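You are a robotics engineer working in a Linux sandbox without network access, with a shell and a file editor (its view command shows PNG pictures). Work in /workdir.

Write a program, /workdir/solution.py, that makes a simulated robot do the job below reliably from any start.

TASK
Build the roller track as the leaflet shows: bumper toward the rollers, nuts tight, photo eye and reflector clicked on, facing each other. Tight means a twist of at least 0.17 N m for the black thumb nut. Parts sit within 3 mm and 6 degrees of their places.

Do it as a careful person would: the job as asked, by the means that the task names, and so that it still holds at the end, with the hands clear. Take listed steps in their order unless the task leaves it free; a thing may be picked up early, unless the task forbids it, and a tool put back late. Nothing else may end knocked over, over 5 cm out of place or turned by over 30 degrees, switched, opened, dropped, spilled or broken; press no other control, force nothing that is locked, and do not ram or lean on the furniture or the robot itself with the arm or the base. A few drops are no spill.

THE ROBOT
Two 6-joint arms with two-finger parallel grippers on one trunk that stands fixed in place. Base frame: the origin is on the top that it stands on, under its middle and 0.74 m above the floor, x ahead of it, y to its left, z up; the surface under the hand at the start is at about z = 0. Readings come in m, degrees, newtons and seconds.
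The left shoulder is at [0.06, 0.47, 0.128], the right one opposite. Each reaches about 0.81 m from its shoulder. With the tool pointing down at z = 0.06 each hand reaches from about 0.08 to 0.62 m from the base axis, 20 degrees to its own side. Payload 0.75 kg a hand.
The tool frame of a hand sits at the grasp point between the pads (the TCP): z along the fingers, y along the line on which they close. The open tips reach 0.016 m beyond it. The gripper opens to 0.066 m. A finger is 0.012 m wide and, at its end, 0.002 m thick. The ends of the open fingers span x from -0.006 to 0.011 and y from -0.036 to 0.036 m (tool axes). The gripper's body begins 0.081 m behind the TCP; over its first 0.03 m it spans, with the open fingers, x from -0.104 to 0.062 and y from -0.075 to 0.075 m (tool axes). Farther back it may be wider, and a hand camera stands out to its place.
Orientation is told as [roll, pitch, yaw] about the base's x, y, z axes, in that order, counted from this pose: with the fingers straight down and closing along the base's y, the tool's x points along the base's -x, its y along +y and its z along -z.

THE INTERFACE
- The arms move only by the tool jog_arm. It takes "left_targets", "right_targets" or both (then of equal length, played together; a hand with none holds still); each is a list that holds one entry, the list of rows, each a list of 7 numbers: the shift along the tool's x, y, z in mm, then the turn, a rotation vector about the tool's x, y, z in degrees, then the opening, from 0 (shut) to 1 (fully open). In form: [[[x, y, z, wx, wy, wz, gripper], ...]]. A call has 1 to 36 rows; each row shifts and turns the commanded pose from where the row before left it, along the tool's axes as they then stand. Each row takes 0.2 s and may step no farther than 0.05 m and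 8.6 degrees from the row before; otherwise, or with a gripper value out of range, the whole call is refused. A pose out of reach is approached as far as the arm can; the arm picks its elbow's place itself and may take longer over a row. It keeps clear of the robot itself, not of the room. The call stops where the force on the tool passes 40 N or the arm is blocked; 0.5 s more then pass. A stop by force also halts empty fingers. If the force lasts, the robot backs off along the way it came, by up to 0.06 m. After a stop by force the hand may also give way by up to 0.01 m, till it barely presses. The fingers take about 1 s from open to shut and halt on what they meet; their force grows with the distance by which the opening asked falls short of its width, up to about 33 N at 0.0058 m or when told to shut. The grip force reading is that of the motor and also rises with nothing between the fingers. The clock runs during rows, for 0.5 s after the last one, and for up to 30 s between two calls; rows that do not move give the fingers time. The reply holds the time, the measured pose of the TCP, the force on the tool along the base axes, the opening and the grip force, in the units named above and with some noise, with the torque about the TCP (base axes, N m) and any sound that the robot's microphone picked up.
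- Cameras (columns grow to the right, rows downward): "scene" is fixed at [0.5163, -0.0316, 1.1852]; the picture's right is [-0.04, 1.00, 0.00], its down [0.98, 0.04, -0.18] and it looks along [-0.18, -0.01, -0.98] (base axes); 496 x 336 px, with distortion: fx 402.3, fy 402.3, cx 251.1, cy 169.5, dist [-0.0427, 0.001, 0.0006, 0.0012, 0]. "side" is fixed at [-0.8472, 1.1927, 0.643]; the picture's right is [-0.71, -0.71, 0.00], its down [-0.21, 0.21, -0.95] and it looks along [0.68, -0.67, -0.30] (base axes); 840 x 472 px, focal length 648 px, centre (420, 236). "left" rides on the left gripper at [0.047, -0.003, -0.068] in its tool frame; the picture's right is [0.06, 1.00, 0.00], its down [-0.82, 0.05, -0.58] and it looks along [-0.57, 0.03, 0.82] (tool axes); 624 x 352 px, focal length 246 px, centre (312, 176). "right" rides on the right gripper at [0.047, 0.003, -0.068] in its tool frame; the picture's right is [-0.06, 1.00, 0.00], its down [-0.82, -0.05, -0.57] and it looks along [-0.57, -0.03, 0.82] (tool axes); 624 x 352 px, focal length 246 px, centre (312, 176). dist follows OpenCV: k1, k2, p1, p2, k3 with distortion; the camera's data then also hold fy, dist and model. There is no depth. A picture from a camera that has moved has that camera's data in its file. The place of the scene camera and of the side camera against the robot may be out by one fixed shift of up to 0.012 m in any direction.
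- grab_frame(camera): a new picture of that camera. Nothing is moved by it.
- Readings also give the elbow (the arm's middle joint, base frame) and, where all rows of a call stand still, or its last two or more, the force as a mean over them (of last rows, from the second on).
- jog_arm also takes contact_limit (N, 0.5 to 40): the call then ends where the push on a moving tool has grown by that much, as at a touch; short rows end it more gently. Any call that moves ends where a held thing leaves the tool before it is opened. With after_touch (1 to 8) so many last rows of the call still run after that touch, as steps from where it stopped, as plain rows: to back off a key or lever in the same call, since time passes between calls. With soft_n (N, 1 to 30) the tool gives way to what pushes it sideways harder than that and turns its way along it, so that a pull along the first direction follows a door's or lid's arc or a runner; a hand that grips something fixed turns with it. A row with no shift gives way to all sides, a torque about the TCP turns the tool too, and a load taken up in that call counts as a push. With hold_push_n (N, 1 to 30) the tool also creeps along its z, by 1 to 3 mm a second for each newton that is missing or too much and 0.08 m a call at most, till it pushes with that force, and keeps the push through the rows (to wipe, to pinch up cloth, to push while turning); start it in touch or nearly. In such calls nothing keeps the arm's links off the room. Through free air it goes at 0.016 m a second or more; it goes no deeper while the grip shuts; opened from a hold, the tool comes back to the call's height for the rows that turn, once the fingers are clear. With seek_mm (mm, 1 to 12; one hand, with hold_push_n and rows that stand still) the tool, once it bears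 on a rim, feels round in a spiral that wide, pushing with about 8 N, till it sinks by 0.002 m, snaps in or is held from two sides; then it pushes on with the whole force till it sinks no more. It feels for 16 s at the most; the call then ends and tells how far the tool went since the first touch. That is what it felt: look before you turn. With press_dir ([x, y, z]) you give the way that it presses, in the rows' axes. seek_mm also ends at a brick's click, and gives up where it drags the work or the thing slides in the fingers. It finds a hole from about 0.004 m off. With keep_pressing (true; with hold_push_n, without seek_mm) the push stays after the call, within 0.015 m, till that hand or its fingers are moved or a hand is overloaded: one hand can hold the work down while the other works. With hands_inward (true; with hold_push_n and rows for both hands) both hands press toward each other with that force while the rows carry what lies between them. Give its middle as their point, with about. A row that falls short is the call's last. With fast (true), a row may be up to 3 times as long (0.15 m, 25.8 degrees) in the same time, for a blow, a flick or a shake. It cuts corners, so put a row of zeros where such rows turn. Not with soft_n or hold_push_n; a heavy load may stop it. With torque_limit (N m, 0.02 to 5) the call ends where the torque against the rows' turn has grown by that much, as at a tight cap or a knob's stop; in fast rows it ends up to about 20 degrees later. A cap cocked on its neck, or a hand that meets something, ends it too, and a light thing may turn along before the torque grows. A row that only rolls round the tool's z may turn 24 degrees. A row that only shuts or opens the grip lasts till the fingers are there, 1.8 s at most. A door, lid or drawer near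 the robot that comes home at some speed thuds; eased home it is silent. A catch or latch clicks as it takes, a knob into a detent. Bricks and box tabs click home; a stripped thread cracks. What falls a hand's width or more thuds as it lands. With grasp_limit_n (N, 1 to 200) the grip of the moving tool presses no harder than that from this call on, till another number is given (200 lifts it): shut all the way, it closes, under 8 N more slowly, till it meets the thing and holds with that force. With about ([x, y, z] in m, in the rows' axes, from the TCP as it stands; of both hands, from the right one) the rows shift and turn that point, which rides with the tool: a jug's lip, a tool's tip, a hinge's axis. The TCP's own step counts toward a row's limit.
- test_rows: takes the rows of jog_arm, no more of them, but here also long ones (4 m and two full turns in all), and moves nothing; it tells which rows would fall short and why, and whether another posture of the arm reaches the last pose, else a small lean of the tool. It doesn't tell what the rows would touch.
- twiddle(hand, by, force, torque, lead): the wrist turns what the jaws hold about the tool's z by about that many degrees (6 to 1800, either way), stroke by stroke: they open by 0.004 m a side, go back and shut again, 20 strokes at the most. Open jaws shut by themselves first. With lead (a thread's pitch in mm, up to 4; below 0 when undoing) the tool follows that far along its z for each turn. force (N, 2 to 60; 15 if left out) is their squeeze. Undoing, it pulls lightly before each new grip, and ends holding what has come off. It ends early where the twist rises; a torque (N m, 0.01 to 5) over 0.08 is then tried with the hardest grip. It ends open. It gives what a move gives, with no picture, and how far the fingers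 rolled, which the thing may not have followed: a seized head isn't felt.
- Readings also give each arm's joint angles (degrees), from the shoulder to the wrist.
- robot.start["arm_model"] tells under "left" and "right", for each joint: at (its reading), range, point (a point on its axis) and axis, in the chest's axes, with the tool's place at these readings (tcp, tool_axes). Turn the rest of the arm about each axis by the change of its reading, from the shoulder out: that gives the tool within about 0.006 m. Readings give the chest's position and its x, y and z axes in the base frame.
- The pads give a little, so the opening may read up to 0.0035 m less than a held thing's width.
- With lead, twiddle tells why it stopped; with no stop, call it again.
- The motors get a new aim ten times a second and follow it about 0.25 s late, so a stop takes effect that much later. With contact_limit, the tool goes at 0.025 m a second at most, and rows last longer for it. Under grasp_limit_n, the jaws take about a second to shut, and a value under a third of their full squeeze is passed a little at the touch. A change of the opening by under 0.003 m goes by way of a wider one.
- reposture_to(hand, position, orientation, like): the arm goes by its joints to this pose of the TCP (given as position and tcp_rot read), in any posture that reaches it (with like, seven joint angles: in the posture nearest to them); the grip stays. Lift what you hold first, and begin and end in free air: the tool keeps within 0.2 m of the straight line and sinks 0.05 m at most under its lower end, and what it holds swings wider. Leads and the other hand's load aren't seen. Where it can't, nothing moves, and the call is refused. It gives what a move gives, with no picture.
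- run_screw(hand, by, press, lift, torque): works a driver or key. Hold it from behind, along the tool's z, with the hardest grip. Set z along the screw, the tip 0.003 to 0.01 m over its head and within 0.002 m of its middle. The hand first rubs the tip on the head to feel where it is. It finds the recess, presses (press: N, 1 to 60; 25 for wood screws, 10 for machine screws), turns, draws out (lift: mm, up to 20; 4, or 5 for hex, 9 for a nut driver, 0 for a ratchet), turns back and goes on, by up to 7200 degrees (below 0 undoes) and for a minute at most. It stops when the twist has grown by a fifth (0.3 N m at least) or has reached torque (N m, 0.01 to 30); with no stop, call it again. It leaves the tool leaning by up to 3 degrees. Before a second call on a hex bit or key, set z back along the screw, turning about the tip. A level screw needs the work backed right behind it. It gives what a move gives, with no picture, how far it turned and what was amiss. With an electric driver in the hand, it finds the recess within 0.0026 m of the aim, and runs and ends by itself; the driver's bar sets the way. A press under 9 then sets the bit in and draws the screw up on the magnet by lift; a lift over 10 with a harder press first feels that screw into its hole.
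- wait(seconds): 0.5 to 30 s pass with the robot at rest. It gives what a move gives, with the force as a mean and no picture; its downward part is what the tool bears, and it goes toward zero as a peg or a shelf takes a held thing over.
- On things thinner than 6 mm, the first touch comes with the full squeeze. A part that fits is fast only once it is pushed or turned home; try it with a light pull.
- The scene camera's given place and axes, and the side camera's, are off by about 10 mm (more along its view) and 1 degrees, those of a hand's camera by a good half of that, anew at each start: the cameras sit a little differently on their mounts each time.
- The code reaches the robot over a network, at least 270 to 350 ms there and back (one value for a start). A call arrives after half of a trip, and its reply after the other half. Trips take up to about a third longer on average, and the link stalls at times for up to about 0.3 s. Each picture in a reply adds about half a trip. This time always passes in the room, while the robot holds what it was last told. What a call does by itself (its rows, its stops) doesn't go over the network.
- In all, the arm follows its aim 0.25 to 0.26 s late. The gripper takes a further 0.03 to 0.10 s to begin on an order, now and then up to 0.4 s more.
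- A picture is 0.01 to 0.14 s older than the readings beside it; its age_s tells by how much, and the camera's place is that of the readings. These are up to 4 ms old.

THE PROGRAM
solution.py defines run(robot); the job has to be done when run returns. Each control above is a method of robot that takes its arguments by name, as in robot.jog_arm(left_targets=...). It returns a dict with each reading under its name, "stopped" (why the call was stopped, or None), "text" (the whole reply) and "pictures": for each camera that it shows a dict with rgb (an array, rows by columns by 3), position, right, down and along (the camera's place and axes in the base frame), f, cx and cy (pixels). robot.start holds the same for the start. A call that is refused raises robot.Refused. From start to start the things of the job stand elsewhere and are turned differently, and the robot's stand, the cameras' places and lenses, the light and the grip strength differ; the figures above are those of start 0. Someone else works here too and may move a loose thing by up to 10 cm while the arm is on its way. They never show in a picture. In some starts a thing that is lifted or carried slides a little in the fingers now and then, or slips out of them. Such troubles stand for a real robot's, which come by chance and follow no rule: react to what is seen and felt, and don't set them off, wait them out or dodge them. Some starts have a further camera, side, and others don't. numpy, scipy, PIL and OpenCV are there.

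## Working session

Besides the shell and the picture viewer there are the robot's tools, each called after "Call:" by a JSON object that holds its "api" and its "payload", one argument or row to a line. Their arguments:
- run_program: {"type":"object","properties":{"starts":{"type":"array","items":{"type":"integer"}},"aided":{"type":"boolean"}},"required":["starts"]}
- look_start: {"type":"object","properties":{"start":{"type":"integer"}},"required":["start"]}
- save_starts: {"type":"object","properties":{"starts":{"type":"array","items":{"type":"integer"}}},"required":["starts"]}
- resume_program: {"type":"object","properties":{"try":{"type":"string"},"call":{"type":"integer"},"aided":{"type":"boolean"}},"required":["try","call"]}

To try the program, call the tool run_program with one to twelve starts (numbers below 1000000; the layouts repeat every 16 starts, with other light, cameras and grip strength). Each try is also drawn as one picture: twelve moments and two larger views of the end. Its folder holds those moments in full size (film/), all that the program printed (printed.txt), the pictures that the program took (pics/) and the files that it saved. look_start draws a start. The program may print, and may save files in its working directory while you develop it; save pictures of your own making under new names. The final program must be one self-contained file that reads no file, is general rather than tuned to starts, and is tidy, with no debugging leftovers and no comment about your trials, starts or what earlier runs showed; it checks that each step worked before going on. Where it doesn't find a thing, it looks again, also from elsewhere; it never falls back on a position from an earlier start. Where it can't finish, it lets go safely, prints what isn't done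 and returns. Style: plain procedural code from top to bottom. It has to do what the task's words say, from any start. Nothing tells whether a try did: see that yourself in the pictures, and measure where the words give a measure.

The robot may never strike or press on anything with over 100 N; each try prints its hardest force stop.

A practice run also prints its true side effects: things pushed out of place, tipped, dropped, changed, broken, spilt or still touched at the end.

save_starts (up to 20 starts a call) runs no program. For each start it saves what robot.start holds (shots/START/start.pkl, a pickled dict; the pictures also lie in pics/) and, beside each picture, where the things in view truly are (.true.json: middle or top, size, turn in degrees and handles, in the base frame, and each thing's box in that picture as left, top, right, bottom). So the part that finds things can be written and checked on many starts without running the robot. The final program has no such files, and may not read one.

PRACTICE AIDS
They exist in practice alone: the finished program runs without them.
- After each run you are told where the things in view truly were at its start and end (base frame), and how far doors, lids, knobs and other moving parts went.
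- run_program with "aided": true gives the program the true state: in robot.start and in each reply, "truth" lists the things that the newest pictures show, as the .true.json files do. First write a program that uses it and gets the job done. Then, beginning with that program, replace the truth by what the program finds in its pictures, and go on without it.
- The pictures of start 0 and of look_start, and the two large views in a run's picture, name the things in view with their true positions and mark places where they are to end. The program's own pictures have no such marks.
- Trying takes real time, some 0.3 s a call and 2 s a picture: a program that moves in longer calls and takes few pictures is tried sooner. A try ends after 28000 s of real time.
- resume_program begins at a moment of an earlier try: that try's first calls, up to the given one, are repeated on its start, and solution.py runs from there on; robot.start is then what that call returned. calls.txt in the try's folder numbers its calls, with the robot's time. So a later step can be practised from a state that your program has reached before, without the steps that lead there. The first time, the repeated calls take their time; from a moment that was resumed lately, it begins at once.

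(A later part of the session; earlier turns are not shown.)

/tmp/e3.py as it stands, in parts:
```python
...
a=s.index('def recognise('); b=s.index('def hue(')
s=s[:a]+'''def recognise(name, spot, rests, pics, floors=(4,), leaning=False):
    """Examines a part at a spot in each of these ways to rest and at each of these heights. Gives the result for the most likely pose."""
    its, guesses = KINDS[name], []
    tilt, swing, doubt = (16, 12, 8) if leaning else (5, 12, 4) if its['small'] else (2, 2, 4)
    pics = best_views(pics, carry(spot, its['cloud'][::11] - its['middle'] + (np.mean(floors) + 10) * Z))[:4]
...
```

```bash
cd /workdir && for s in 110 111 112 113 114 115 116 117 118 120; do echo "== $s"; grep -h "DROP\|PRINT\|FAILED\|CRASH\|STRAY" runs/025_start$s/log.txt | cut -c1-170; done; ls runs/025_start110/film | tail -5
```

```text
== 110
[885 1828s] PRINT The roller track is built.
== 111
[890 2029s] PRINT fit the photo eye: the photo eye does not sit in its place
[914 2079s] PRINT The roller track is built.
== 112
[288 663s] PRINT fit the steel roller: the steel roller is not where it was
[903 2008s] PRINT The roller track is built.
== 113
[384 826s] PRINT fit the rail: the rail does not go in
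[855 1843s] PRINT The roller track is built.
== 114
[573 1197s] PRINT fit the nut: the nut does not come tight
[1005 2087s] PRINT The roller track is built.
== 115
[623 1353s] PRINT fit the nut: the nut does not go home
[914 1884s] PRINT fit the nut: the nut does not come tight
[977 2000s] PRINT fit the reflector: the reflector does not go home
[1026 2116s] PRINT The roller track is built.
== 116
[399 882s] PRINT fit the rail: the left arm does not get there
[911 1950s] PRINT The roller track is built.
== 117
[199 463s] PRINT fit the steel roller: the steel roller slipped out of the fingers
[1008 2155s] PRINT The roller track is built.
== 118
[566 1149s] PRINT fit the nut: the right hand does not come to its place
[1011 2003s] PRINT The roller track is built.
== 120
[405 920s] PRINT fit the nut: the nut is not where it was
[897 1932s] PRINT The roller track is built.
07_931s.png
08_1174s.png
09_1348s.png
10_1706s.png
11_1828s.png
```

View /workdir/runs/025_start114/film.png

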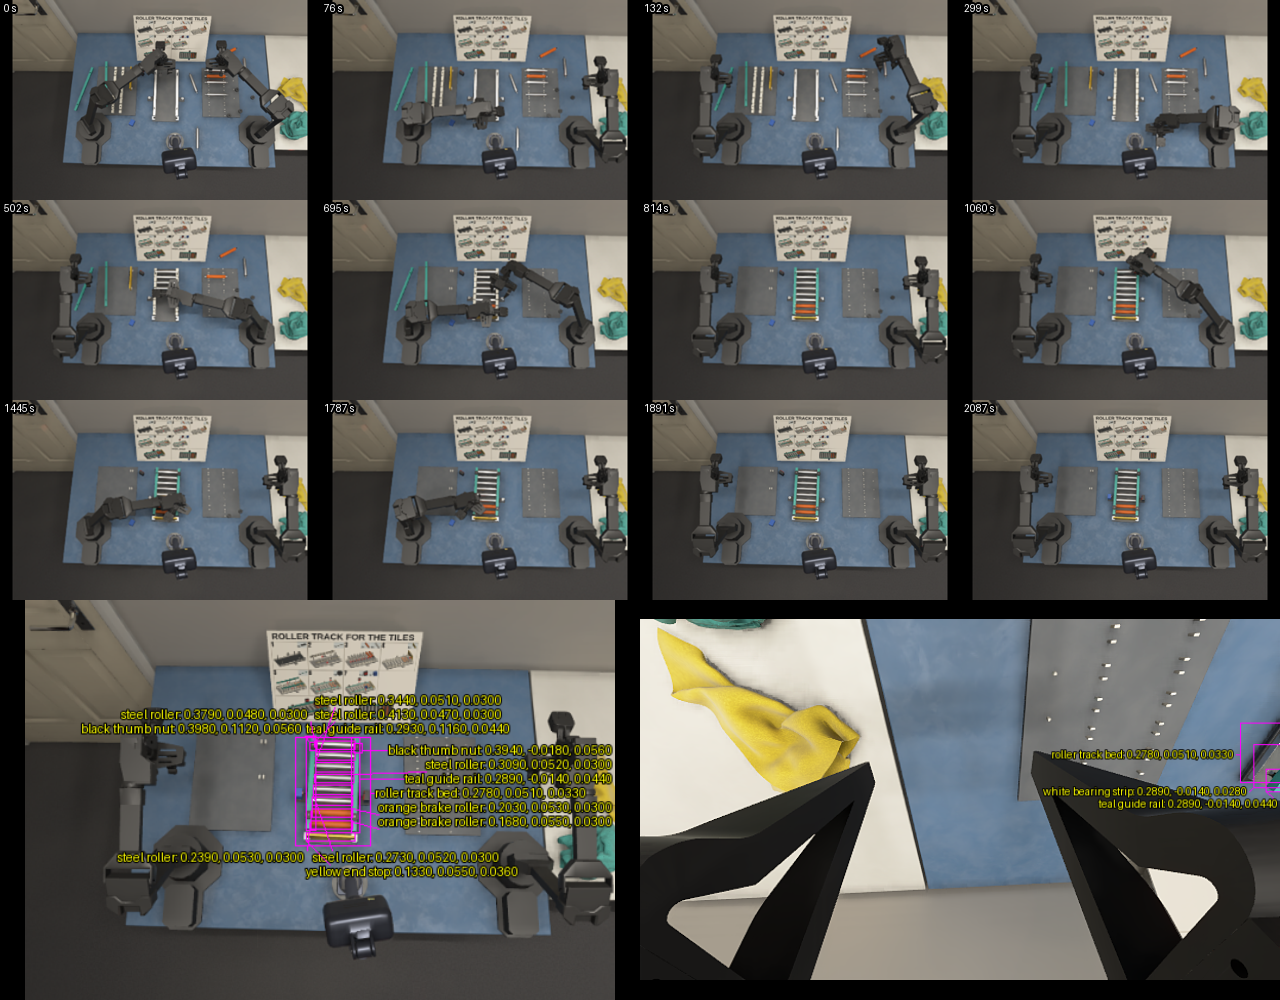

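```bash
cd /workdir && for s in 110 111 112 113 114 115 116 117 118 120; do echo "== $s"; awk '/===== fit the (photo eye|reflector)/{p=1} p' runs/025_start$s/log.txt | grep "=====\|heard\|result\|PRINT" | sed 's/> jog_arm.*heard/heard/' | cut -c1-130; done
```

```text
== 110
[831 1703s] ===== fit the reflector cpu 112
[854 1754s]   heard: snap
[857 1757s] result [ 0.07  0.62 -0.29  0.07  0.62 -0.29] [-0.01  0.27  0.29] 
[857 1757s] ===== fit the photo eye cpu 116
[880 1815s]   heard: snap
[883 1818s] result [ 0.19 -0.09 -2.54  0.19 -0.09 -2.54] [0.09 0.48 0.32] 
[883 1818s] ===== take the hands away cpu 120
[885 1828s] PRINT The roller track is built.
== 111
[828 1876s] ===== fit the reflector cpu 142
[851 1937s]   heard: snap
[854 1941s] result [-0.59 -1.25 -1.52 -0.59 -1.25 -1.52] [ 0.03  0.1  -0.09] 
[854 1941s] ===== fit the photo eye cpu 146
[882 2010s]   heard: snap
[885 2013s] result [ 0.08  1.36 -7.74  0.08  1.36 -7.74] [-0.23 -1.72  0.04] 
[887 2016s] result [-0.59  1.58 -3.98 -0.59  1.58 -3.98] [ 0.72 -1.98  0.38] 
[890 2029s] result [  0.48   0.29 -11.46   0.48   0.29 -11.46] [ 1.82 -2.07 -0.56] 
[890 2029s] PRINT fit the photo eye: the photo eye does not sit in its place
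[897 2045s]   heard: pop
[909 2064s]   heard: snap
[913 2073s] result [-0.28 -0.21 -0.25 -0.28 -0.21 -0.25] [ 0.22  0.18 -0.17] 
[913 2073s] ===== take the hands away cpu 152
[914 2079s] PRINT The roller track is built.
== 112
[838 1856s] ===== fit the photo eye cpu 117
[867 1921s]   heard: snap
[870 1924s] result [-0.1  -1.05  0.03 -0.1  -1.05  0.03] [-0.37  1.03  0.13] 
[870 1924s] ===== fit the reflector cpu 121
[899 1999s]   heard: snap
[902 2003s] result [-0.44 -0.83 -2.04 -0.44 -0.83 -2.04] [0.27 0.55 0.17] 
[902 2003s] ===== take the hands away cpu 125
[903 2008s] PRINT The roller track is built.
== 113
[804 1720s] ===== fit the photo eye cpu 103
[825 1773s]   heard: snap
[828 1776s] result [ 0.21 -0.28 -1.16  0.21 -0.28 -1.16] [-0.09  0.71 -0.09] 
[828 1776s] ===== fit the reflector cpu 107
[851 1835s]   heard: snap
[854 1839s] result [-0.13 -0.31 -1.42 -0.13 -0.31 -1.42] [-0.01  0.4   0.69] 
[854 1839s] ===== take the hands away cpu 111
[855 1843s] PRINT The roller track is built.
== 114
[926 1887s] ===== fit the reflector cpu 94
[969 1988s]   heard: snap
[973 2000s] result [0.71 0.47 0.85 0.71 0.47 0.85] [-0.03 -0.05  0.17] 
[973 2000s] ===== fit the photo eye cpu 100
[1000 2072s]   heard: snap
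[1004 2080s] result [-0.17  0.46 -0.05 -0.17  0.46 -0.05] [ 0.1   0.08 -0.07] 
[1004 2080s] ===== take the hands away cpu 105
[1005 2087s] PRINT The roller track is built.
== 115
[945 1935s] ===== fit the reflector cpu 113
[977 2000s] PRINT fit the reflector: the reflector does not go home
[990 2022s]   heard: snap
[994 2033s] result [-0.56  0.06 -1.37 -0.56  0.06 -1.37] [ 0.11 -0.08  0.09] 
[994 2033s] ===== fit the photo eye cpu 117
[1020 2100s]   heard: snap
[1023 2104s] result [-0.6  -2.99 -4.55 -0.6  -2.99 -4.55] [-0.62  2.27  0.49] 
[1025 2111s] result [-0.69 -0.43 -0.16 -0.69 -0.43 -0.16] [ 0.33  0.05 -0.02] 
[1025 2111s] ===== take the hands away cpu 122
[1026 2116s] PRINT The roller track is built.
== 116
[846 1797s] ===== fit the reflector cpu 100
[878 1872s]   heard: snap
[881 1875s] result [ 0.31 -0.06 -0.93  0.31 -0.06 -0.93] [ 0.05 -0.    0.1 ] 
[881 1875s] ===== fit the photo eye cpu 104
[906 1936s]   heard: snap
[909 1940s] result [-0.   -0.21  0.05 -0.   -0.21  0.05] [ 0.1  -0.07  0.34] 
[909 1940s] ===== take the hands away cpu 109
[911 1950s] PRINT The roller track is built.
== 117
[942 1984s] ===== fit the reflector cpu 144
[970 2062s]   heard: snap
[973 2066s] result [-0.11 -1.48 -5.55 -0.11 -1.48 -5.55] [-1.83  0.08  0.15] 
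[976 2076s] result [ 0.95  2.17 -2.9   0.95  2.17 -2.9 ] [-0.12  1.11 -0.19] 
[976 2076s] ===== fit the photo eye cpu 148
[1002 2140s]   heard: snap
[1005 2144s] result [ 0.34 -2.88 -5.33  0.34 -2.88 -5.33] [-0.32  2.89 -0.69] 
[1007 2150s] result [-0.31 -0.22 -0.41 -0.31 -0.22 -0.41] [ 0.1  -0.29  0.15] 
[1007 2150s] ===== take the hands away cpu 152
[1008 2155s] PRINT The roller track is built.
== 118
[948 1861s] ===== fit the photo eye cpu 107
[974 1918s]   heard: snap
[978 1922s] result [-0.17  0.1  -0.73 -0.17  0.1  -0.73] [-0.14  0.47  0.05] 
[978 1922s] ===== fit the reflector cpu 111
[1007 1993s]   heard: snap
[1010 1996s] result [ 0.09 -0.45 -0.39  0.09 -0.45 -0.39] [-0.2  -0.42  0.18] 
[1010 1996s] ===== take the hands away cpu 115
[1011 2003s] PRINT The roller track is built.
== 120
[823 1760s] ===== fit the reflector cpu 100
[866 1855s]   heard: snap
[870 1864s] result [-0.29  0.27 -2.64 -0.29  0.27 -2.64] [-0.45 -0.04  0.  ] 
[870 1864s] ===== fit the photo eye cpu 105
[892 1919s]   heard: snap
[895 1922s] result [ 0.3  -0.17 -0.25  0.3  -0.17 -0.25] [-0.37 -0.45  0.16] 
[895 1922s] ===== take the hands away cpu 109
[897 1932s] PRINT The roller track is built.
```

```bash
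cd /workdir && for s in 110 111 112 113 114 115 116 117 118 120; do echo "== $s"; grep "HARD\|CHECKPOINT 1[5-8]\|tight" runs/025_start$s/log.txt | awk '/CHECKPOINT|PRINT/{print "   ",a; print "   ",b; if(/PRINT/)print; a="";b="";next}{a=b;b=$0}' | sed 's/HARD [0-9.]* //; s/\] \([0-9][0-9]\.[0-9]\)[0-9]* .*/] \1/' | cut -c1-150; done
```

```text
== 110
    [538 1152s] [0.   0.16 0.33] 21.3
    [550 1165s] [0.   0.17 0.07 0.08 0.26 0.4 ] 21.7
    [628 1326s] [ 0.   -0.02 -0.03  0.    0.13  0.07  0.27  0.38] 21.7
    [636 1335s] [0.   0.15 0.03 0.29] 21.7
    [728 1521s] [0.   0.   0.06 0.06 0.05 0.04 0.1  0.23 0.39] 21.3
    [735 1530s] [0.   0.45] 21.3
    [820 1689s] [0.   0.09 0.03 0.08 0.02 0.   0.28] 22.8
    [827 1698s] [0.   0.22 0.4 ] 21.7
== 111
    [529 1263s] [0.   0.05 0.08 0.02 0.11 0.13 0.26 0.33] 22.5
    [537 1274s] [0.  0.4] 21.2
    [621 1450s] [0.   0.07 0.04 0.08 0.08 0.13 0.12 0.14 0.12 0.28] 21.2
    [628 1460s] [0.   0.39] 21.4
    [715 1657s] [0.   0.06 0.03 0.06 0.11 0.13 0.1  0.24 0.35] 21.2
    [723 1668s] [0.   0.22 0.04 0.29] 21.2
    [815 1860s] [0.   0.33] 22.9
    [824 1871s] [0.   0.38] 22.1
== 112
    [540 1269s] [0.   0.08 0.02 0.02 0.11 0.15 0.21 0.31] 21.6
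    [548 1279s] [0.   0.09 0.31] 21.2
    [632 1448s] [0.   0.02 0.05 0.03 0.04 0.13 0.26 0.44] 22.7
    [639 1457s] [0.   0.05 0.48] 21.2
    [731 1652s] [ 0.   -0.01  0.04  0.11  0.03 -0.02  0.05  0.01  0.34] 21.2
    [738 1661s] [0.   0.06 0.29] 21.2
    [825 1839s] [ 0.   -0.05  0.    0.02 -0.05 -0.02  0.16  0.27  0.29] 23.0
    [834 1851s] [0.   0.23 0.09 0.34] 21.2
== 113
    [517 1148s] [0.   0.03 0.03 0.05 0.01 0.   0.11 0.15 0.13 0.24 0.39] 22.0
    [525 1158s] [0.   0.25 0.35] 21.1
    [611 1332s] [ 0.    0.07  0.01 -0.02 -0.03  0.05  0.14  0.22  0.4 ] 22.5
    [617 1340s] [0.  0.4] 22.9
    [703 1519s] [ 0.   -0.01  0.06  0.06  0.08  0.15  0.28] 21.1
    [713 1532s] [0.   0.18 0.22 0.3 ] 21.4
    [793 1706s] [ 0.    0.    0.03 -0.01  0.08  0.39] 21.1
    [800 1714s] [0.   0.18 0.32] 21.1
== 114
    [556 1172s] [0.   0.03 0.03 0.04 0.02 0.01 0.04 0.03 0.01] 21.4
    [571 1196s] [ 0.   -0.01  0.03  0.07  0.1   0.01  0.07  0.01  0.    0.08] 22.8
[573 1197s] PRINT fit the nut: the nut does not come tight
    [623 1280s] [0.   0.05 0.01 0.06 0.03 0.05 0.14 0.13 0.26 0.38] 21.4
    [630 1290s] [0.   0.24 0.39] 21.4
    [723 1482s] [0.   0.01 0.4 ] 21.4
    [730 1491s] [0.  0.4] 22.4
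    [817 1671s] [ 0.    0.04  0.06  0.05  0.05  0.13  0.1   0.25  0.21  0.18 -0.12  0.36] 21.4
    [827 1684s] [ 0.    0.   -0.07  0.35] 21.4
    [911 1866s] [ 0.   -0.06 -0.11 -0.07 -0.12  0.01  0.02  0.1   0.02  0.33] 21.4
    [922 1881s] [0.   0.21 0.22 0.04 0.23 0.46] 21.4
== 115
    [501 1114s] [ 0.   -0.03  0.02 -0.02  0.06  0.17  0.24  0.29] 22.7
    [508 1123s] [0.   0.18 0.42] 21.2
    [593 1303s] [0.   0.   0.07 0.04 0.12 0.04 0.27 0.29] 21.2
    [602 1315s] [ 0.    0.2   0.2  -0.12  0.33] 21.2
    [717 1553s] [ 0.    0.06  0.04  0.05 -0.02  0.06  0.06  0.23  0.36] 22.9
    [726 1564s] [0.  0.5] 21.8
    [898 1861s] [ 0.   -0.02  0.06  0.07  0.11  0.07  0.02  0.07 -0.01  0.09] 22.1
    [912 1882s] [0.   0.05 0.05 0.04 0.01 0.01 0.06 0.08 0.05] 22.7
[914 1884s] PRINT fit the nut: the nut does not come tight
    [930 1915s] [ 0.    0.01 -0.01  0.06  0.02  0.12  0.22  0.37] 21.2
    [941 1929s] [0.   0.24 0.18 0.09 0.36] 21.4
== 116
    [523 1184s] [ 0.   -0.02  0.04  0.05  0.    0.08  0.17  0.28] 22.8
    [534 1198s] [0.   0.11 0.04 0.24 0.39] 21.2
    [631 1383s] [ 0.    0.09  0.16  0.12 -0.06  0.37] 21.2
    [639 1394s] [0.   0.06 0.14 0.46] 21.3
    [724 1566s] [0.   0.04 0.06 0.04 0.15 0.3 ] 22.8
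    [737 1582s] [0.   0.25 0.21 0.05 0.28 0.4 ] 21.2
    [833 1780s] [ 0.   -0.02  0.04  0.04  0.12  0.09  0.17  0.36] 22.8
    [842 1791s] [0.   0.38] 22.2
== 117
    [610 1327s] [0.   0.02 0.02 0.07 0.07 0.17 0.25 0.33] 22.5
    [617 1336s] [0.   0.02 0.29] 21.4
    [715 1522s] [0.   0.2  0.18 0.32] 21.3
    [721 1530s] [0.   0.41] 22.7
    [812 1711s] [ 0.    0.06  0.03  0.05 -0.03  0.05  0.19  0.19  0.3 ] 23.0
    [820 1722s] [0.   0.21 0.07 0.38] 21.4
    [930 1968s] [0.   0.28] 21.3
    [938 1978s] [0.   0.16 0.05 0.34] 21.4
== 118
    [577 1167s] [0.   0.16 0.04 0.47] 21.8
    [584 1176s] [0.   0.35] 22.1
    [670 1345s] [ 0.   -0.06  0.   -0.06 -0.04  0.19  0.25  0.32] 21.4
    [678 1355s] [ 0.    0.09 -0.04  0.28] 21.4
    [801 1590s] [0.   0.43] 21.6
    [810 1601s] [0.   0.01 0.24 0.44] 21.6
    [931 1840s] [0.   0.03 0.06 0.04 0.06 0.15 0.21 0.27 0.39] 21.4
    [944 1856s] [ 0.    0.22  0.17 -0.03  0.32] 21.4
== 120
    [512 1186s] [ 0.    0.08  0.07  0.   -0.02 -0.04  0.13  0.22  0.31] 21.5
    [519 1194s] [0.   0.28] 21.5
    [604 1364s] [ 0.   -0.01  0.04 -0.02 -0.01  0.    0.1   0.31] 21.5
    [610 1372s] [0.   0.36] 22.2
    [710 1558s] [0.   0.06 0.18 0.26 0.38] 21.5
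    [720 1570s] [0.   0.27 0.43] 21.7
    [810 1742s] [ 0.   -0.03  0.03  0.04 -0.01  0.06  0.09  0.13  0.16  0.02  0.33] 21.5
    [819 1754s] [0.   0.21 0.06 0.1  0.42] 21.5
```

```bash
cd /workdir && awk -F'[[ ]' '$2>=878 && $2<=914' runs/025_start111/log.txt | cut -c1-170; python - <<'EOF'
import glob,cv2,numpy as np
ims=[]
for s in (110,111,112,113,114,115,116,117,118,120):
    f=sorted(glob.glob(f'/workdir/runs/025_start{s}/pics/*_*t.png'),key=lambda f:int(f.split('/')[-1].split('_')[0]))[-1]
    im=cv2.imread(f); im=(255*(im/255.)**.75).astype(np.uint8); cv2.putText(im,str(s),(4,20),0,.7,(0,255,255),2); ims.append(im)
ims+= [ims[0]*0]*2
cv2.imwrite('/workdir/v/a.png',np.vstack([np.hstack(ims[i:i+3]) for i in range(0,12,3)]))
EOF
```

```text
[879 2006s]   p216 BED m0.52 n808 [-0.04 -0.2  -0.2   0.01  0.02  0.01] sd [0.4 0.2 0.3 0.2 0.3 0.1] 0.0s
[879 2006s]   p216 EYE m0.67 n73 [ 0.    0.16 -0.08 -0.12  0.06 -0.06] sd [0.2 1.8 0.6 3.2 0.3 0.7] 0.0s
[879 2006s]   p216 EYE m0.71 n60 [-2.6  -0.14  1.93 -0.07  3.95  0.13] sd [1.  1.6 0.8 2.9 1.5 0.8] 0.1s
[879 2006s] down 9 [-0.34 -0.18  0.06 -0.34 -0.18  0.06] 
[880 2008s] seated 2 [ 0.55  1.01 -1.51  0.55  1.01 -1.51] [ 1.2 -1.7  5.1] 
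[881 2009s] seated 4 [ 0.37  0.88 -1.91  0.37  0.88 -1.91] [ 2.5 -8.6  4.4] 
[882 2010s]   > jog_arm {} F [1.6, -2.9, 9.8] M [0.45, 0.16, -0.13] open 0.0248 33.1 heard: snap
[882 2010s] seated 6 [-0.13  0.48 -2.78 -0.13  0.48 -2.78] [ 1.6 -2.9  9.8] 
[885 2013s]   p217 BED m0.52 n1383 [ 0.11  0.09 -0.08  0.04 -0.01  0.04] sd [0.6 0.2 0.4 0.2 0.4 0.1] 0.1s
[885 2013s]   p217 EYE m0.53 n56 [ 0.23 -0.7  -1.07  0.09  0.08  0.06] sd [ 5.3  6.9  1.8 12.2  9.1  1. ] 0.0s
[885 2013s]   p217 EYE m0.76 n57 [ 1.36 -0.08 -7.74 -0.23 -1.72  0.04] sd [ 2.1  5.8  1.4 10.2  3.7  0.9] 0.1s
[885 2013s] result [ 0.08  1.36 -7.74  0.08  1.36 -7.74] [-0.23 -1.72  0.04] 
[887 2016s]   p218 BED m0.49 n1122 [-0.21 -0.05  0.31  0.08  0.05 -0.03] sd [0.6 0.5 0.7 0.4 0.4 0.2] 0.0s
[887 2016s]   p218 EYE m0.62 n70 [-0.2   0.13 -0.58 -0.07  0.13 -0.03] sd [ 0.4  7.   2.5 12.3  0.7  2.2] 0.0s
[887 2016s]   p218 EYE m0.73 n68 [ 1.58  0.59 -3.98  0.72 -1.98  0.38] sd [3.5 0.4 3.1 0.9 5.7 1.2] 0.0s
[887 2016s] result [-0.59  1.58 -3.98 -0.59  1.58 -3.98] [ 0.72 -1.98  0.38] 
[890 2029s]   p219 BED m0.49 n679 [ 0.22 -0.56  0.23 -0.04 -0.05  0.01] sd [0.5 0.3 1.2 0.4 0.6 0.1] 0.0s
[890 2029s]   p219 EYE m0.45 n89 [-0.31  0.74 -0.28 -0.35  0.09 -0.02] sd [1.  0.4 3.1 1.1 2.  1.4] 0.0s
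[890 2029s]   p219 EYE m0.57 n65 [  0.29  -0.48 -11.46   1.82  -2.07  -0.56] sd [4.2 3.6 3.5 5.7 6.9 1.9] 0.0s
[890 2029s] result [  0.48   0.29 -11.46   0.48   0.29 -11.46] [ 1.82 -2.07 -0.56] 
[890 2029s] PRINT fit the photo eye: the photo eye does not sit in its place
[890 2029s] PLAN photo eye left 0.016543882161258208 False False [171.43 -24.82  42.04] lean 2.7558373552502946 x 3.1999999999936
[892 2036s]   p220 EYE m0.38 n86 [ 4.46  0.47  0.51 -1.2   2.94  0.79] sd [3.6 0.9 7.5 1.5 1.7 1.7] 0.0s
[892 2036s] hold 0.0 41.4 [ 5.36 -0.24  0.62] 
[894 2040s]   hold_at 1 [-0.5  0.5 -0.7]
[895 2041s] at grip [ 0.48 -0.14 -0.41  0.02  0.09  0.03]
[896 2043s] closed 25.2 25.4
[897 2045s]   > jog_arm {} F [-0.3, -1.1, -5.6] M [-0.21, 0.05, 0.02] open 0.0252 32.8 heard: pop
[897 2045s] place 2.0650668278863556e-06 41.4 lean 0.11806442161907686 
[899 2047s]   p221 BED m0.48 n1289 [-0.28 -0.22 -0.13  0.02  0.01 -0.03] sd [0.4 0.4 0.4 0.2 0.3 0.2] 0.0s
[899 2047s]   p221 EYE m0.22 n94 [ 0.15 -0.17  0.24  0.05  0.15  0.07] sd [2.4 1.8 1.8 3.5 3.  2. ] 0.0s
[899 2047s]   p221 EYE m0.52 n95 [-4.62  0.1   9.33 -0.62 -0.4  -0.14] sd [0.3 0.3 0.4 0.6 0.4 0.7] 0.1s
[902 2056s]   p222 BED m0.47 n1295 [ 0.05  0.05 -0.23  0.02 -0.01  0.  ] sd [0.3 0.3 0.3 0.2 0.2 0.1] 0.1s
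[902 2056s]   p222 EYE m0.56 n97 [-0.11  0.15  0.32 -0.29 -0.1  -0.03] sd [0.2 0.3 0.4 0.6 0.4 0.7] 0.0s
[902 2056s]   p222 EYE m0.58 n95 [ 0.07  0.18  0.12 -0.48 -0.19 -0.15] sd [0.2 0.3 0.4 0.6 0.4 0.7] 0.1s
[903 2056s]   p223 BED m0.43 n629 [ 0.8   1.41  0.35  0.14 -0.02 -0.07] sd [0.4 0.2 0.4 0.3 0.2 0.1] 0.0s
[903 2056s]   p223 EYE m0.72 n30 [-0.1   0.09  1.43  0.01  0.26  0.07] sd [ 5.  13.8  6.5  8.5  3.5  6. ] 0.0s
[903 2056s]   p223 EYE m0.67 n39 [-0.22  0.05  1.53  0.09  0.77  0.24] sd [2.4 7.  3.4 6.3 2.3 3.2] 0.0s
[905 2059s]   hold_at 2 [-0.2  0.2 -0.2]
[905 2059s] hover ['left', 'right'] [-0.13 -0.26 12.78 -0.13 -0.26 12.78] 
[907 2061s]   p224 BED m0.43 n1122 [-0.   -0.02 -0.    0.05  0.01 -0.01] sd [0.3 0.3 0.3 0.2 0.2 0.2] 0.1s
[907 2061s]   p224 EYE m0.54 n97 [-0.41 -0.01 -0.22 -0.32 -0.48  0.  ] sd [0.2 0.3 0.4 0.5 0.4 0.7] 0.0s
[907 2061s]   p224 EYE m0.58 n95 [ 0.19  0.18 -1.55 -0.62 -0.26 -0.17] sd [0.2 0.3 0.4 0.6 0.3 0.7] 0.1s
[908 2061s]   p225 BED m0.42 n596 [ 0.21 -0.08  0.05  0.03 -0.02  0.01] sd [0.5 0.3 0.4 0.3 0.2 0.1] 0.0s
[908 2061s]   p225 EYE m0.79 n32 [-0.21  0.02  0.12  0.02  0.33  0.06] sd [3.1 8.5 4.2 5.8 2.2 4. ] 0.0s
[908 2061s]   p225 EYE m0.74 n32 [-0.29  0.02  0.11  0.09  0.63  0.15] sd [3.1 8.8 4.4 5.7 2.2 4. ] 0.0s
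[908 2061s] down 9 [ 0.36 -0.13  1.15  0.36 -0.13  1.15] 
[909 2064s]   > jog_arm {} F [3.7, -11.1, 5.8] M [0.38, 0.38, -0.03] open 0.0252 32.7 heard: snap
[909 2064s] seated 2 [-0.35  0.32  0.13 -0.35  0.32  0.13] [  3.7 -11.1   5.8] 
[913 2073s]   p226 BED m0.50 n1538 [ 0.15 -0.12 -0.08  0.03 -0.01  0.01] sd [0.4 0.3 0.4 0.2 0.4 0.2] 0.1s
[913 2073s]   p226 EYE m0.62 n85 [-0.21  0.28 -0.25  0.22  0.18 -0.17] sd [0.3 0.6 0.8 1.1 0.5 0.9] 0.0s
[913 2073s]   p226 EYE m0.61 n85 [-0.22  0.43 -0.33  0.53  0.24 -0.2 ] sd [0.3 0.6 0.8 1.1 0.5 0.9] 0.1s
[913 2073s] result [-0.28 -0.21 -0.25 -0.28 -0.21 -0.25] [ 0.22  0.18 -0.17] 
[913 2073s] CHECKPOINT 20
[913 2073s] ===== take the hands away cpu 152
[914 2079s] CHECKPOINT 21
[914 2079s] PRINT The roller track is built.
```

View /workdir/v/a.png

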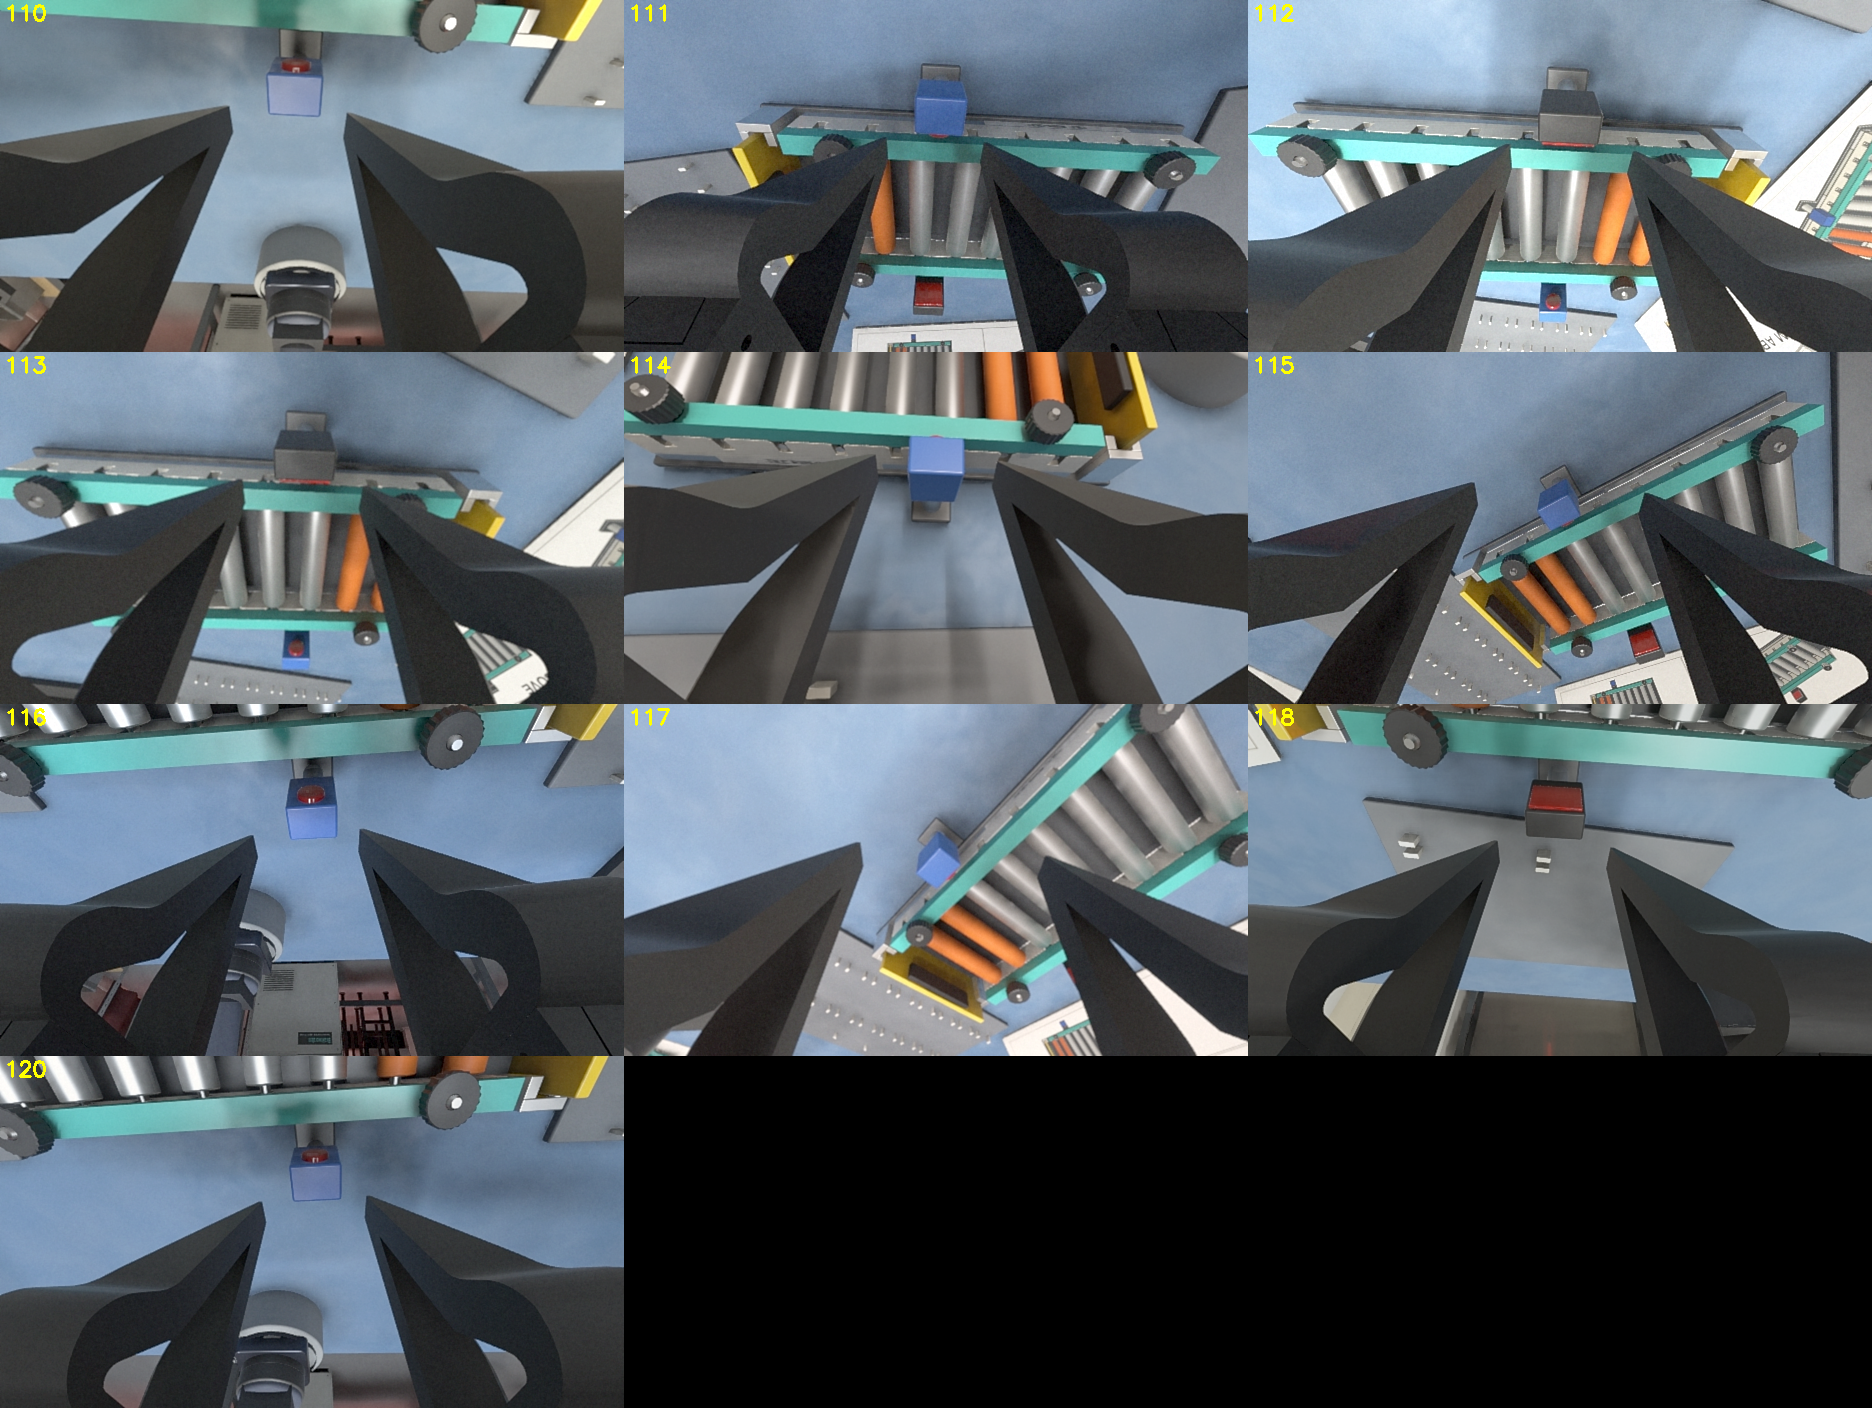

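```bash
cd /workdir && awk -F'[[ ]' '$2>=395 && $2<=630' runs/025_start114/log.txt | grep -v " p[0-9]* \|hold_at" | cut -c1-190 | sed 's/\([0-9]\.[0-9][0-9]\)[0-9]*/\1/g' | tail -62
```

```text
[401 913s] identify (np.float64(5.42), np.float64(0.56)) (np.float64(5.29), np.float64(0.54)) [-0.01 -0.01  1.  ] [-0.   -0.02  1.  ]
[401 913s] INSPECT 0.56 [-1.88 -1.24  1.4  -3.9   0.99 -0.21] [-0.01 -0.01  1.  ]
[401 913s] PLAN nut right 0.41 False False [ 269.28 -460.7     6.4 ] lean 10.00 x 4.97
[404 930s] hold 0.0 39.2 [-0.9  -0.92  0.1 ] 
[406 934s] at grip [0.83 0.49 0.43 0.04 0.12 0.01]
[407 935s] closed 21.4 23.2
[408 937s] place 0.66 39.2 lean 10.02 
[413 951s] hover ['right'] [ 0.31  0.44 21.33  0.31  0.44 21.33] 
[415 954s] down 16 [-1.24  0.22  7.01 -1.24  0.22  7.01] 
[416 956s] seated 2 [-1.48  0.34  6.7  -1.48  0.34  6.7 ] [1.  1.8 8.5] 
[419 959s] result [-0.24 -0.36 -0.6  -0.24 -0.36 -0.6 ] [ 0.01  0.05 -0.  ] 
[419 959s] STROKES right -150 150
[421 962s] NUT 6.0 [-0.28  0.47  5.66] 
[426 974s] ROLLED 300 0.01 22.8 [-0.45  1.25  6.18]
[429 979s] NUT 5.16 [-0.49  0.4   5.26] 
[433 986s]   > jog_arm {'torque_limit': 0.12} F [-2.9, -4.1, 0.9] M [-0.14, 0.03, 0.02] open 0.00 0.1 stopped in row 4 (right hand): the held thing left the tool; the commanded pose is now
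[433 986s] ROLLED 300 0.02 9.5 [-2.33 -0.78 16.3 ]
[436 988s] NUT 4.33 [-0.43  0.43  4.65] 
[450 1011s] HARD 0.01 [ 0.    0.03  0.04  0.    0.01  0.07  0.05  0.07 -0.02] 22.8 [ 7.   8.  -3.7] [-0.8   1.09  4.17] 
[452 1012s] NUT 3.88 [-0.24 -0.29  5.12] 
[465 1033s] HARD 0.02 [ 0.    0.04  0.05  0.05 -0.01  0.02  0.02  0.02  0.03] 21.4 [ 0.2 -1.8 10. ] [-2.71  1.05  8.25] 
[467 1035s] NUT 3.44 [-0.25 -0.26  4.72] 
[482 1059s] HARD 0.04 [ 0.    0.   -0.04  0.02  0.01  0.   -0.01  0.    0.03] 22.8 [ 6.1  4.5 -0.6] [-1.45  3.43  1.32] 
[484 1060s] NUT 2.99 [-0.12 -0.03  4.11] 
[499 1084s] HARD 0.03 [ 0.   -0.05  0.04  0.02  0.01  0.   -0.04  0.01 -0.01] 21.4 [-12.1 -16.3  -3.9] [-1.12  0.78  2.45] 
[501 1085s] NUT 2.55 [-0.23 -0.2   3.71] 
[515 1108s] HARD 0.01 [ 0.    0.02  0.03  0.03 -0.02  0.03 -0.01  0.04  0.  ] 22.8 [18.5 23.2  1.9] [-2.61  1.27  3.38] 
[517 1109s] NUT 2.11 [-0.29 -0.22  3.21] 
[528 1128s] HARD 0.0 [0.   0.03 0.06 0.05 0.07 0.01 0.07 0.06 0.02] 21.4 [-1.  -3.7 -9.1] [-1.59  2.2   1.53] 
[530 1130s] NUT 1.66 [-0.32 -0.21  2.78] 
[542 1150s] HARD 0.06 [ 0.   -0.04  0.01 -0.02  0.02  0.03 -0.04  0.03 -0.02] 22.8 [15.  17.1  1.4] [-1.18  0.07  2.03] 
[544 1152s] NUT 1.22 [-0.36 -0.12  2.27] 
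[556 1172s] HARD 0.02 [0.   0.03 0.03 0.04 0.02 0.01 0.04 0.03 0.01] 21.4 [-4.1 -5.2 -7.3] [-0.57  3.28  0.42] 
[558 1174s] NUT 0.77 [-0.16 -0.05  1.82] 
[571 1196s] HARD 0.0 [ 0.   -0.01  0.03  0.07  0.1   0.01  0.07  0.01  0.    0.08] 22.8 [16.6 21.2  3.2] [-1.82  1.09  1.4 ] 
[573 1197s] NUT 0.31 [-0.39 -0.32  1.6 ] 
[573 1197s] PRINT fit the nut: the nut does not come tight
[575 1201s] STROKES right -150 150
[578 1212s] NUT 0.31 [-0.13  0.81  0.48] 
[591 1233s] HARD 0.03 [ 0.    0.01  0.05  0.04  0.04  0.    0.    0.03 -0.02] 21.1 [17.7 23.8  0. ] [ 0.12  0.51 -0.63] 
[593 1234s] NUT 0 [-0.28 -0.23  1.17] 
[607 1257s] HARD 0.05 [ 0.    0.03 -0.01  0.03 -0.03  0.01 -0.04 -0.03  0.  ] 22.8 [18.  21.   0.5] [-1.66  1.85 -0.16] 
[609 1258s] NUT 0 [-0.25 -0.09  0.76] 
[623 1280s] HARD 0.0 [0.   0.05 0.01 0.06 0.03 0.05 0.14 0.13 0.26 0.38] 21.4 [17.  20.3  1.8] [-1.54  0.88 -0.07] 
[625 1281s] NUT 0 [0.06 0.1  0.3 ] 
[630 1290s] HARD 0.02 [0.   0.24 0.39] 21.4 [-11.4 -17.4   0.3] [-0.37 -0.26  0.97] 
```

```bash
cd /workdir && awk -F'[[ ]' '$2>=730 && $2<=995' runs/025_start115/log.txt | grep -v " p[0-9]* \|hold_at" | cut -c1-190 | sed 's/\([0-9]\.[0-9][0-9]\)[0-9]*/\1/g' | tail -90
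```

```text
[730 1570s] CHECKPOINT 17
[730 1570s] ===== fit the nut cpu 107
[732 1574s] PLAN nut right 1.76 False False [ 513.45 -334.36    9.19] lean 10.44 x 2.54
[735 1588s] hold 0.22 33.2 [ 0.05  0.07 -0.16] 
[737 1592s] at grip [ 0.63  0.19 -0.29 -0.04  0.1   0.08]
[738 1593s] closed 22.9 23.2
[739 1595s] place 0.61 39.2 lean 40.10 
[748 1617s] hover ['right', 'left'] [ 0.13 -0.29 20.42  0.13 -0.29 20.42] 
[751 1619s] down 16 [ 1.23 -1.66 10.06  1.23 -1.66 10.06] 
[752 1622s] seated 2 [-0.9  -0.66  7.09 -0.9  -0.66  7.09] [-0.7 -1.   6.7] 
[756 1629s] result [-0.49 -0.64  0.57 -0.49 -0.64  0.57] [ 0.25 -0.15  0.  ] 
[756 1629s] STROKES left -150 150
[759 1642s] NUT 6.0 [-0.18 -0.24  7.37] 
[764 1653s] ROLLED 300 -0.02 21.6 [-1.43  0.75  5.98]
[767 1658s] NUT 5.23 [-0.2  -0.15  6.09] 
[770 1665s] ROLLED 300 0.05 23.09 [-0.76  0.94  4.63]
[773 1670s] NUT 4.40 [-0.32 -0.18  5.1 ] 
[777 1678s]   > jog_arm {'torque_limit': 0.12} F [1.4, -2.5, 1.7] M [0.34, 0.2, -0.02] open 0.01 9.6 stopped in row 5 (left hand): the torque grew by the amount asked; the commanded pose i
[777 1678s] ROLLED 300 -0.02 18.5 [-1.09 -9.5   3.9 ]
[780 1681s] NUT 3.57 [-0.53 -0.36  4.76] 
[795 1704s] HARD 0.01 [ 0.    0.07 -0.01  0.03  0.1   0.03 -0.01  0.07  0.03  0.03] 22.9 [-1.8  2.9 -4.4] [-1.1  -0.09  3.26] 
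[797 1705s] NUT 3.10 [-0.5  -0.42  3.73] 
[811 1728s] HARD 0.05 [ 0.   -0.02 -0.06  0.   -0.02 -0.03 -0.03 -0.06 -0.02] 21.4 [  5.1 -11.   -0.6] [-1.01 -0.67  2.26] 
[813 1729s] NUT 2.66 [-0.4  -0.5   3.01] 
[825 1749s] HARD 0.0 [0.   0.   0.06 0.01 0.08 0.05 0.03 0.1  0.13 0.05] 22.70 [ 2.5 -4.9  3. ] [-1.56  0.23  2.64] 
[827 1750s] NUT 2.22 [-0.54 -0.49  2.57] 
[839 1771s] HARD 0.0 [ 0.    0.02  0.1   0.02  0.04 -0.04 -0.02  0.01  0.02  0.03] 21.4 [ 0.9 -1.8  2.3] [-1.23 -0.21  2.39] 
[841 1772s] NUT 1.76 [-0.44 -0.49  2.31] 
[853 1792s] HARD 0.06 [ 0.   -0.06 -0.06 -0.07 -0.03 -0.04  0.   -0.03 -0.03] 22.1 [ 3.7 -7.6 -1.1] [-1.54  0.27  1.35] 
[855 1794s] NUT 1.31 [-0.5  -0.5   1.69] 
[868 1815s] HARD 0.0 [ 0.    0.07  0.07  0.08  0.05 -0.02 -0.01  0.03 -0.03] 22.9 [ 4.2 -8.2 -2.9] [-1.32  0.5   0.48] 
[870 1816s] NUT 0.87 [-0.33 -0.51  1.23] 
[883 1838s] HARD 0.0 [0.   0.06 0.03 0.05 0.03 0.02 0.11 0.04 0.08 0.04] 21.2 [ 0.4  0.6 -4.5] [-1.63  0.47  0.08] 
[885 1839s] NUT 0.40 [-0.5  -0.43  0.91] 
[898 1861s] HARD 0.0 [ 0.   -0.02  0.06  0.07  0.11  0.07  0.02  0.07 -0.01  0.09] 22.1 [-1.2  0.7  0.4] [-1.29 -0.93  0.18] 
[900 1862s] NUT 0 [-0.57 -0.44  0.61] 
[912 1882s] HARD 0.0 [0.   0.05 0.05 0.04 0.01 0.01 0.06 0.08 0.05] 22.70 [-0.2  2.7  0.3] [-1.03 -0.01  0.45] 
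[914 1884s] NUT 0 [-0.47 -0.53 -0.08] 
[914 1884s] PRINT fit the nut: the nut does not come tight
[916 1888s] STROKES left -150 150
[919 1898s] NUT 0.0 [-0.24 -0.45  1.49] 
[930 1915s] HARD 0.0 [ 0.    0.01 -0.01  0.06  0.02  0.12  0.22  0.37] 21.2 [-0.4  0.5 -0.2] [-0.99  0.15 -0.06] 
[932 1917s] NUT 0 [-0.47 -0.58 -0.62] 
[941 1929s] HARD 0.0 [0.   0.24 0.18 0.09 0.36] 21.4 [-3.5  5.8  0.8] [-1.28  0.51  0.51] 
[943 1930s] NUT 0 [-0.33 -0.35 -0.28] 
[945 1935s] CHECKPOINT 18
[945 1935s] ===== fit the reflector cpu 113
[953 1957s] identify (np.float64(4.55), np.float64(0.38)) (np.float64(4.56), np.float64(0.38)) [0.02 0.   1.  ] [0.02 0.   1.  ]
[953 1957s] INSPECT 0.38 [ 0.24  2.06 -2.1   0.87  0.09  1.19] [0.02 0.   1.  ]
[953 1957s] PLAN reflector right 0.05 False False [141.32  -9.14  17.7 ] lean 9.99 x 5.23
[955 1966s] hold 0.0 45.2 [ 0.53 -0.42  0.26] 
[957 1970s] at grip [0.43 0.64 1.33 0.09 0.09 0.24]
[958 1971s] closed 28.8 29.2
[959 1973s] place 0.01 45.2 lean 10.28 
[968 1988s] hover ['right'] [ 0.4   0.56 13.3   0.4   0.56 13.3 ] 
[970 1990s] down 9 [ 0.77 -3.53  3.86  0.77 -3.53  3.86] 
[971 1992s] seated 2 [-2.16 -0.91  4.03 -2.16 -0.91  4.03] [ 5.9 10.9  2.7] 
[972 1994s] seated 4 [-3.05  0.16  3.65 -3.05  0.16  3.65] [ 0.9  6.4 14.1] 
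[973 1995s] seated 6 [ 2.21  3.19 -5.98  2.21  3.19 -5.98] [ 0.2 -2.2  3. ] 
[974 1996s] seated 8 [ 2.47  3.24 -5.99  2.47  3.24 -5.99] [-3.4 -9.4  0.7] 
[975 1998s] seated 10 [ 2.06  3.55 -6.28  2.06  3.55 -6.28] [ 3.3  4.4 10.5] 
[976 1999s] seated 12 [ 1.43  4.11 -6.37  1.43  4.11 -6.37] [ 2.9  2.9 11.1] 
[977 2000s] seated 14 [  4.66   6.56 -13.49   4.66   6.56 -13.49] [-2.  -8.3  1.8] 
[977 2000s] PRINT fit the reflector: the reflector does not go home
[978 2003s] PLAN reflector right 0.01 False False [413.2  -54.84 121.68] lean 10.61 x 5.23
[978 2003s] place 0.08 45.2 lean 23.55 
[986 2018s] hover ['right', 'left'] [-0.16  0.14 13.54 -0.16  0.14 13.54] 
[989 2020s] down 9 [-0.15 -0.54  1.57 -0.15 -0.54  1.57] 
[990 2022s]   > jog_arm {} F [-7.3, -11.4, 3.3] M [0.13, 0.09, 0.01] open 0.02 32.3 heard: snap
[990 2022s] seated 2 [-0.29 -0.77 -0.17 -0.29 -0.77 -0.17] [ -7.3 -11.4   3.3] 
[994 2033s] result [-0.56  0.06 -1.37 -0.56  0.06 -1.37] [ 0.11 -0.08  0.09] 
[994 2033s] CHECKPOINT 19
[994 2033s] ===== fit the photo eye cpu 117
```

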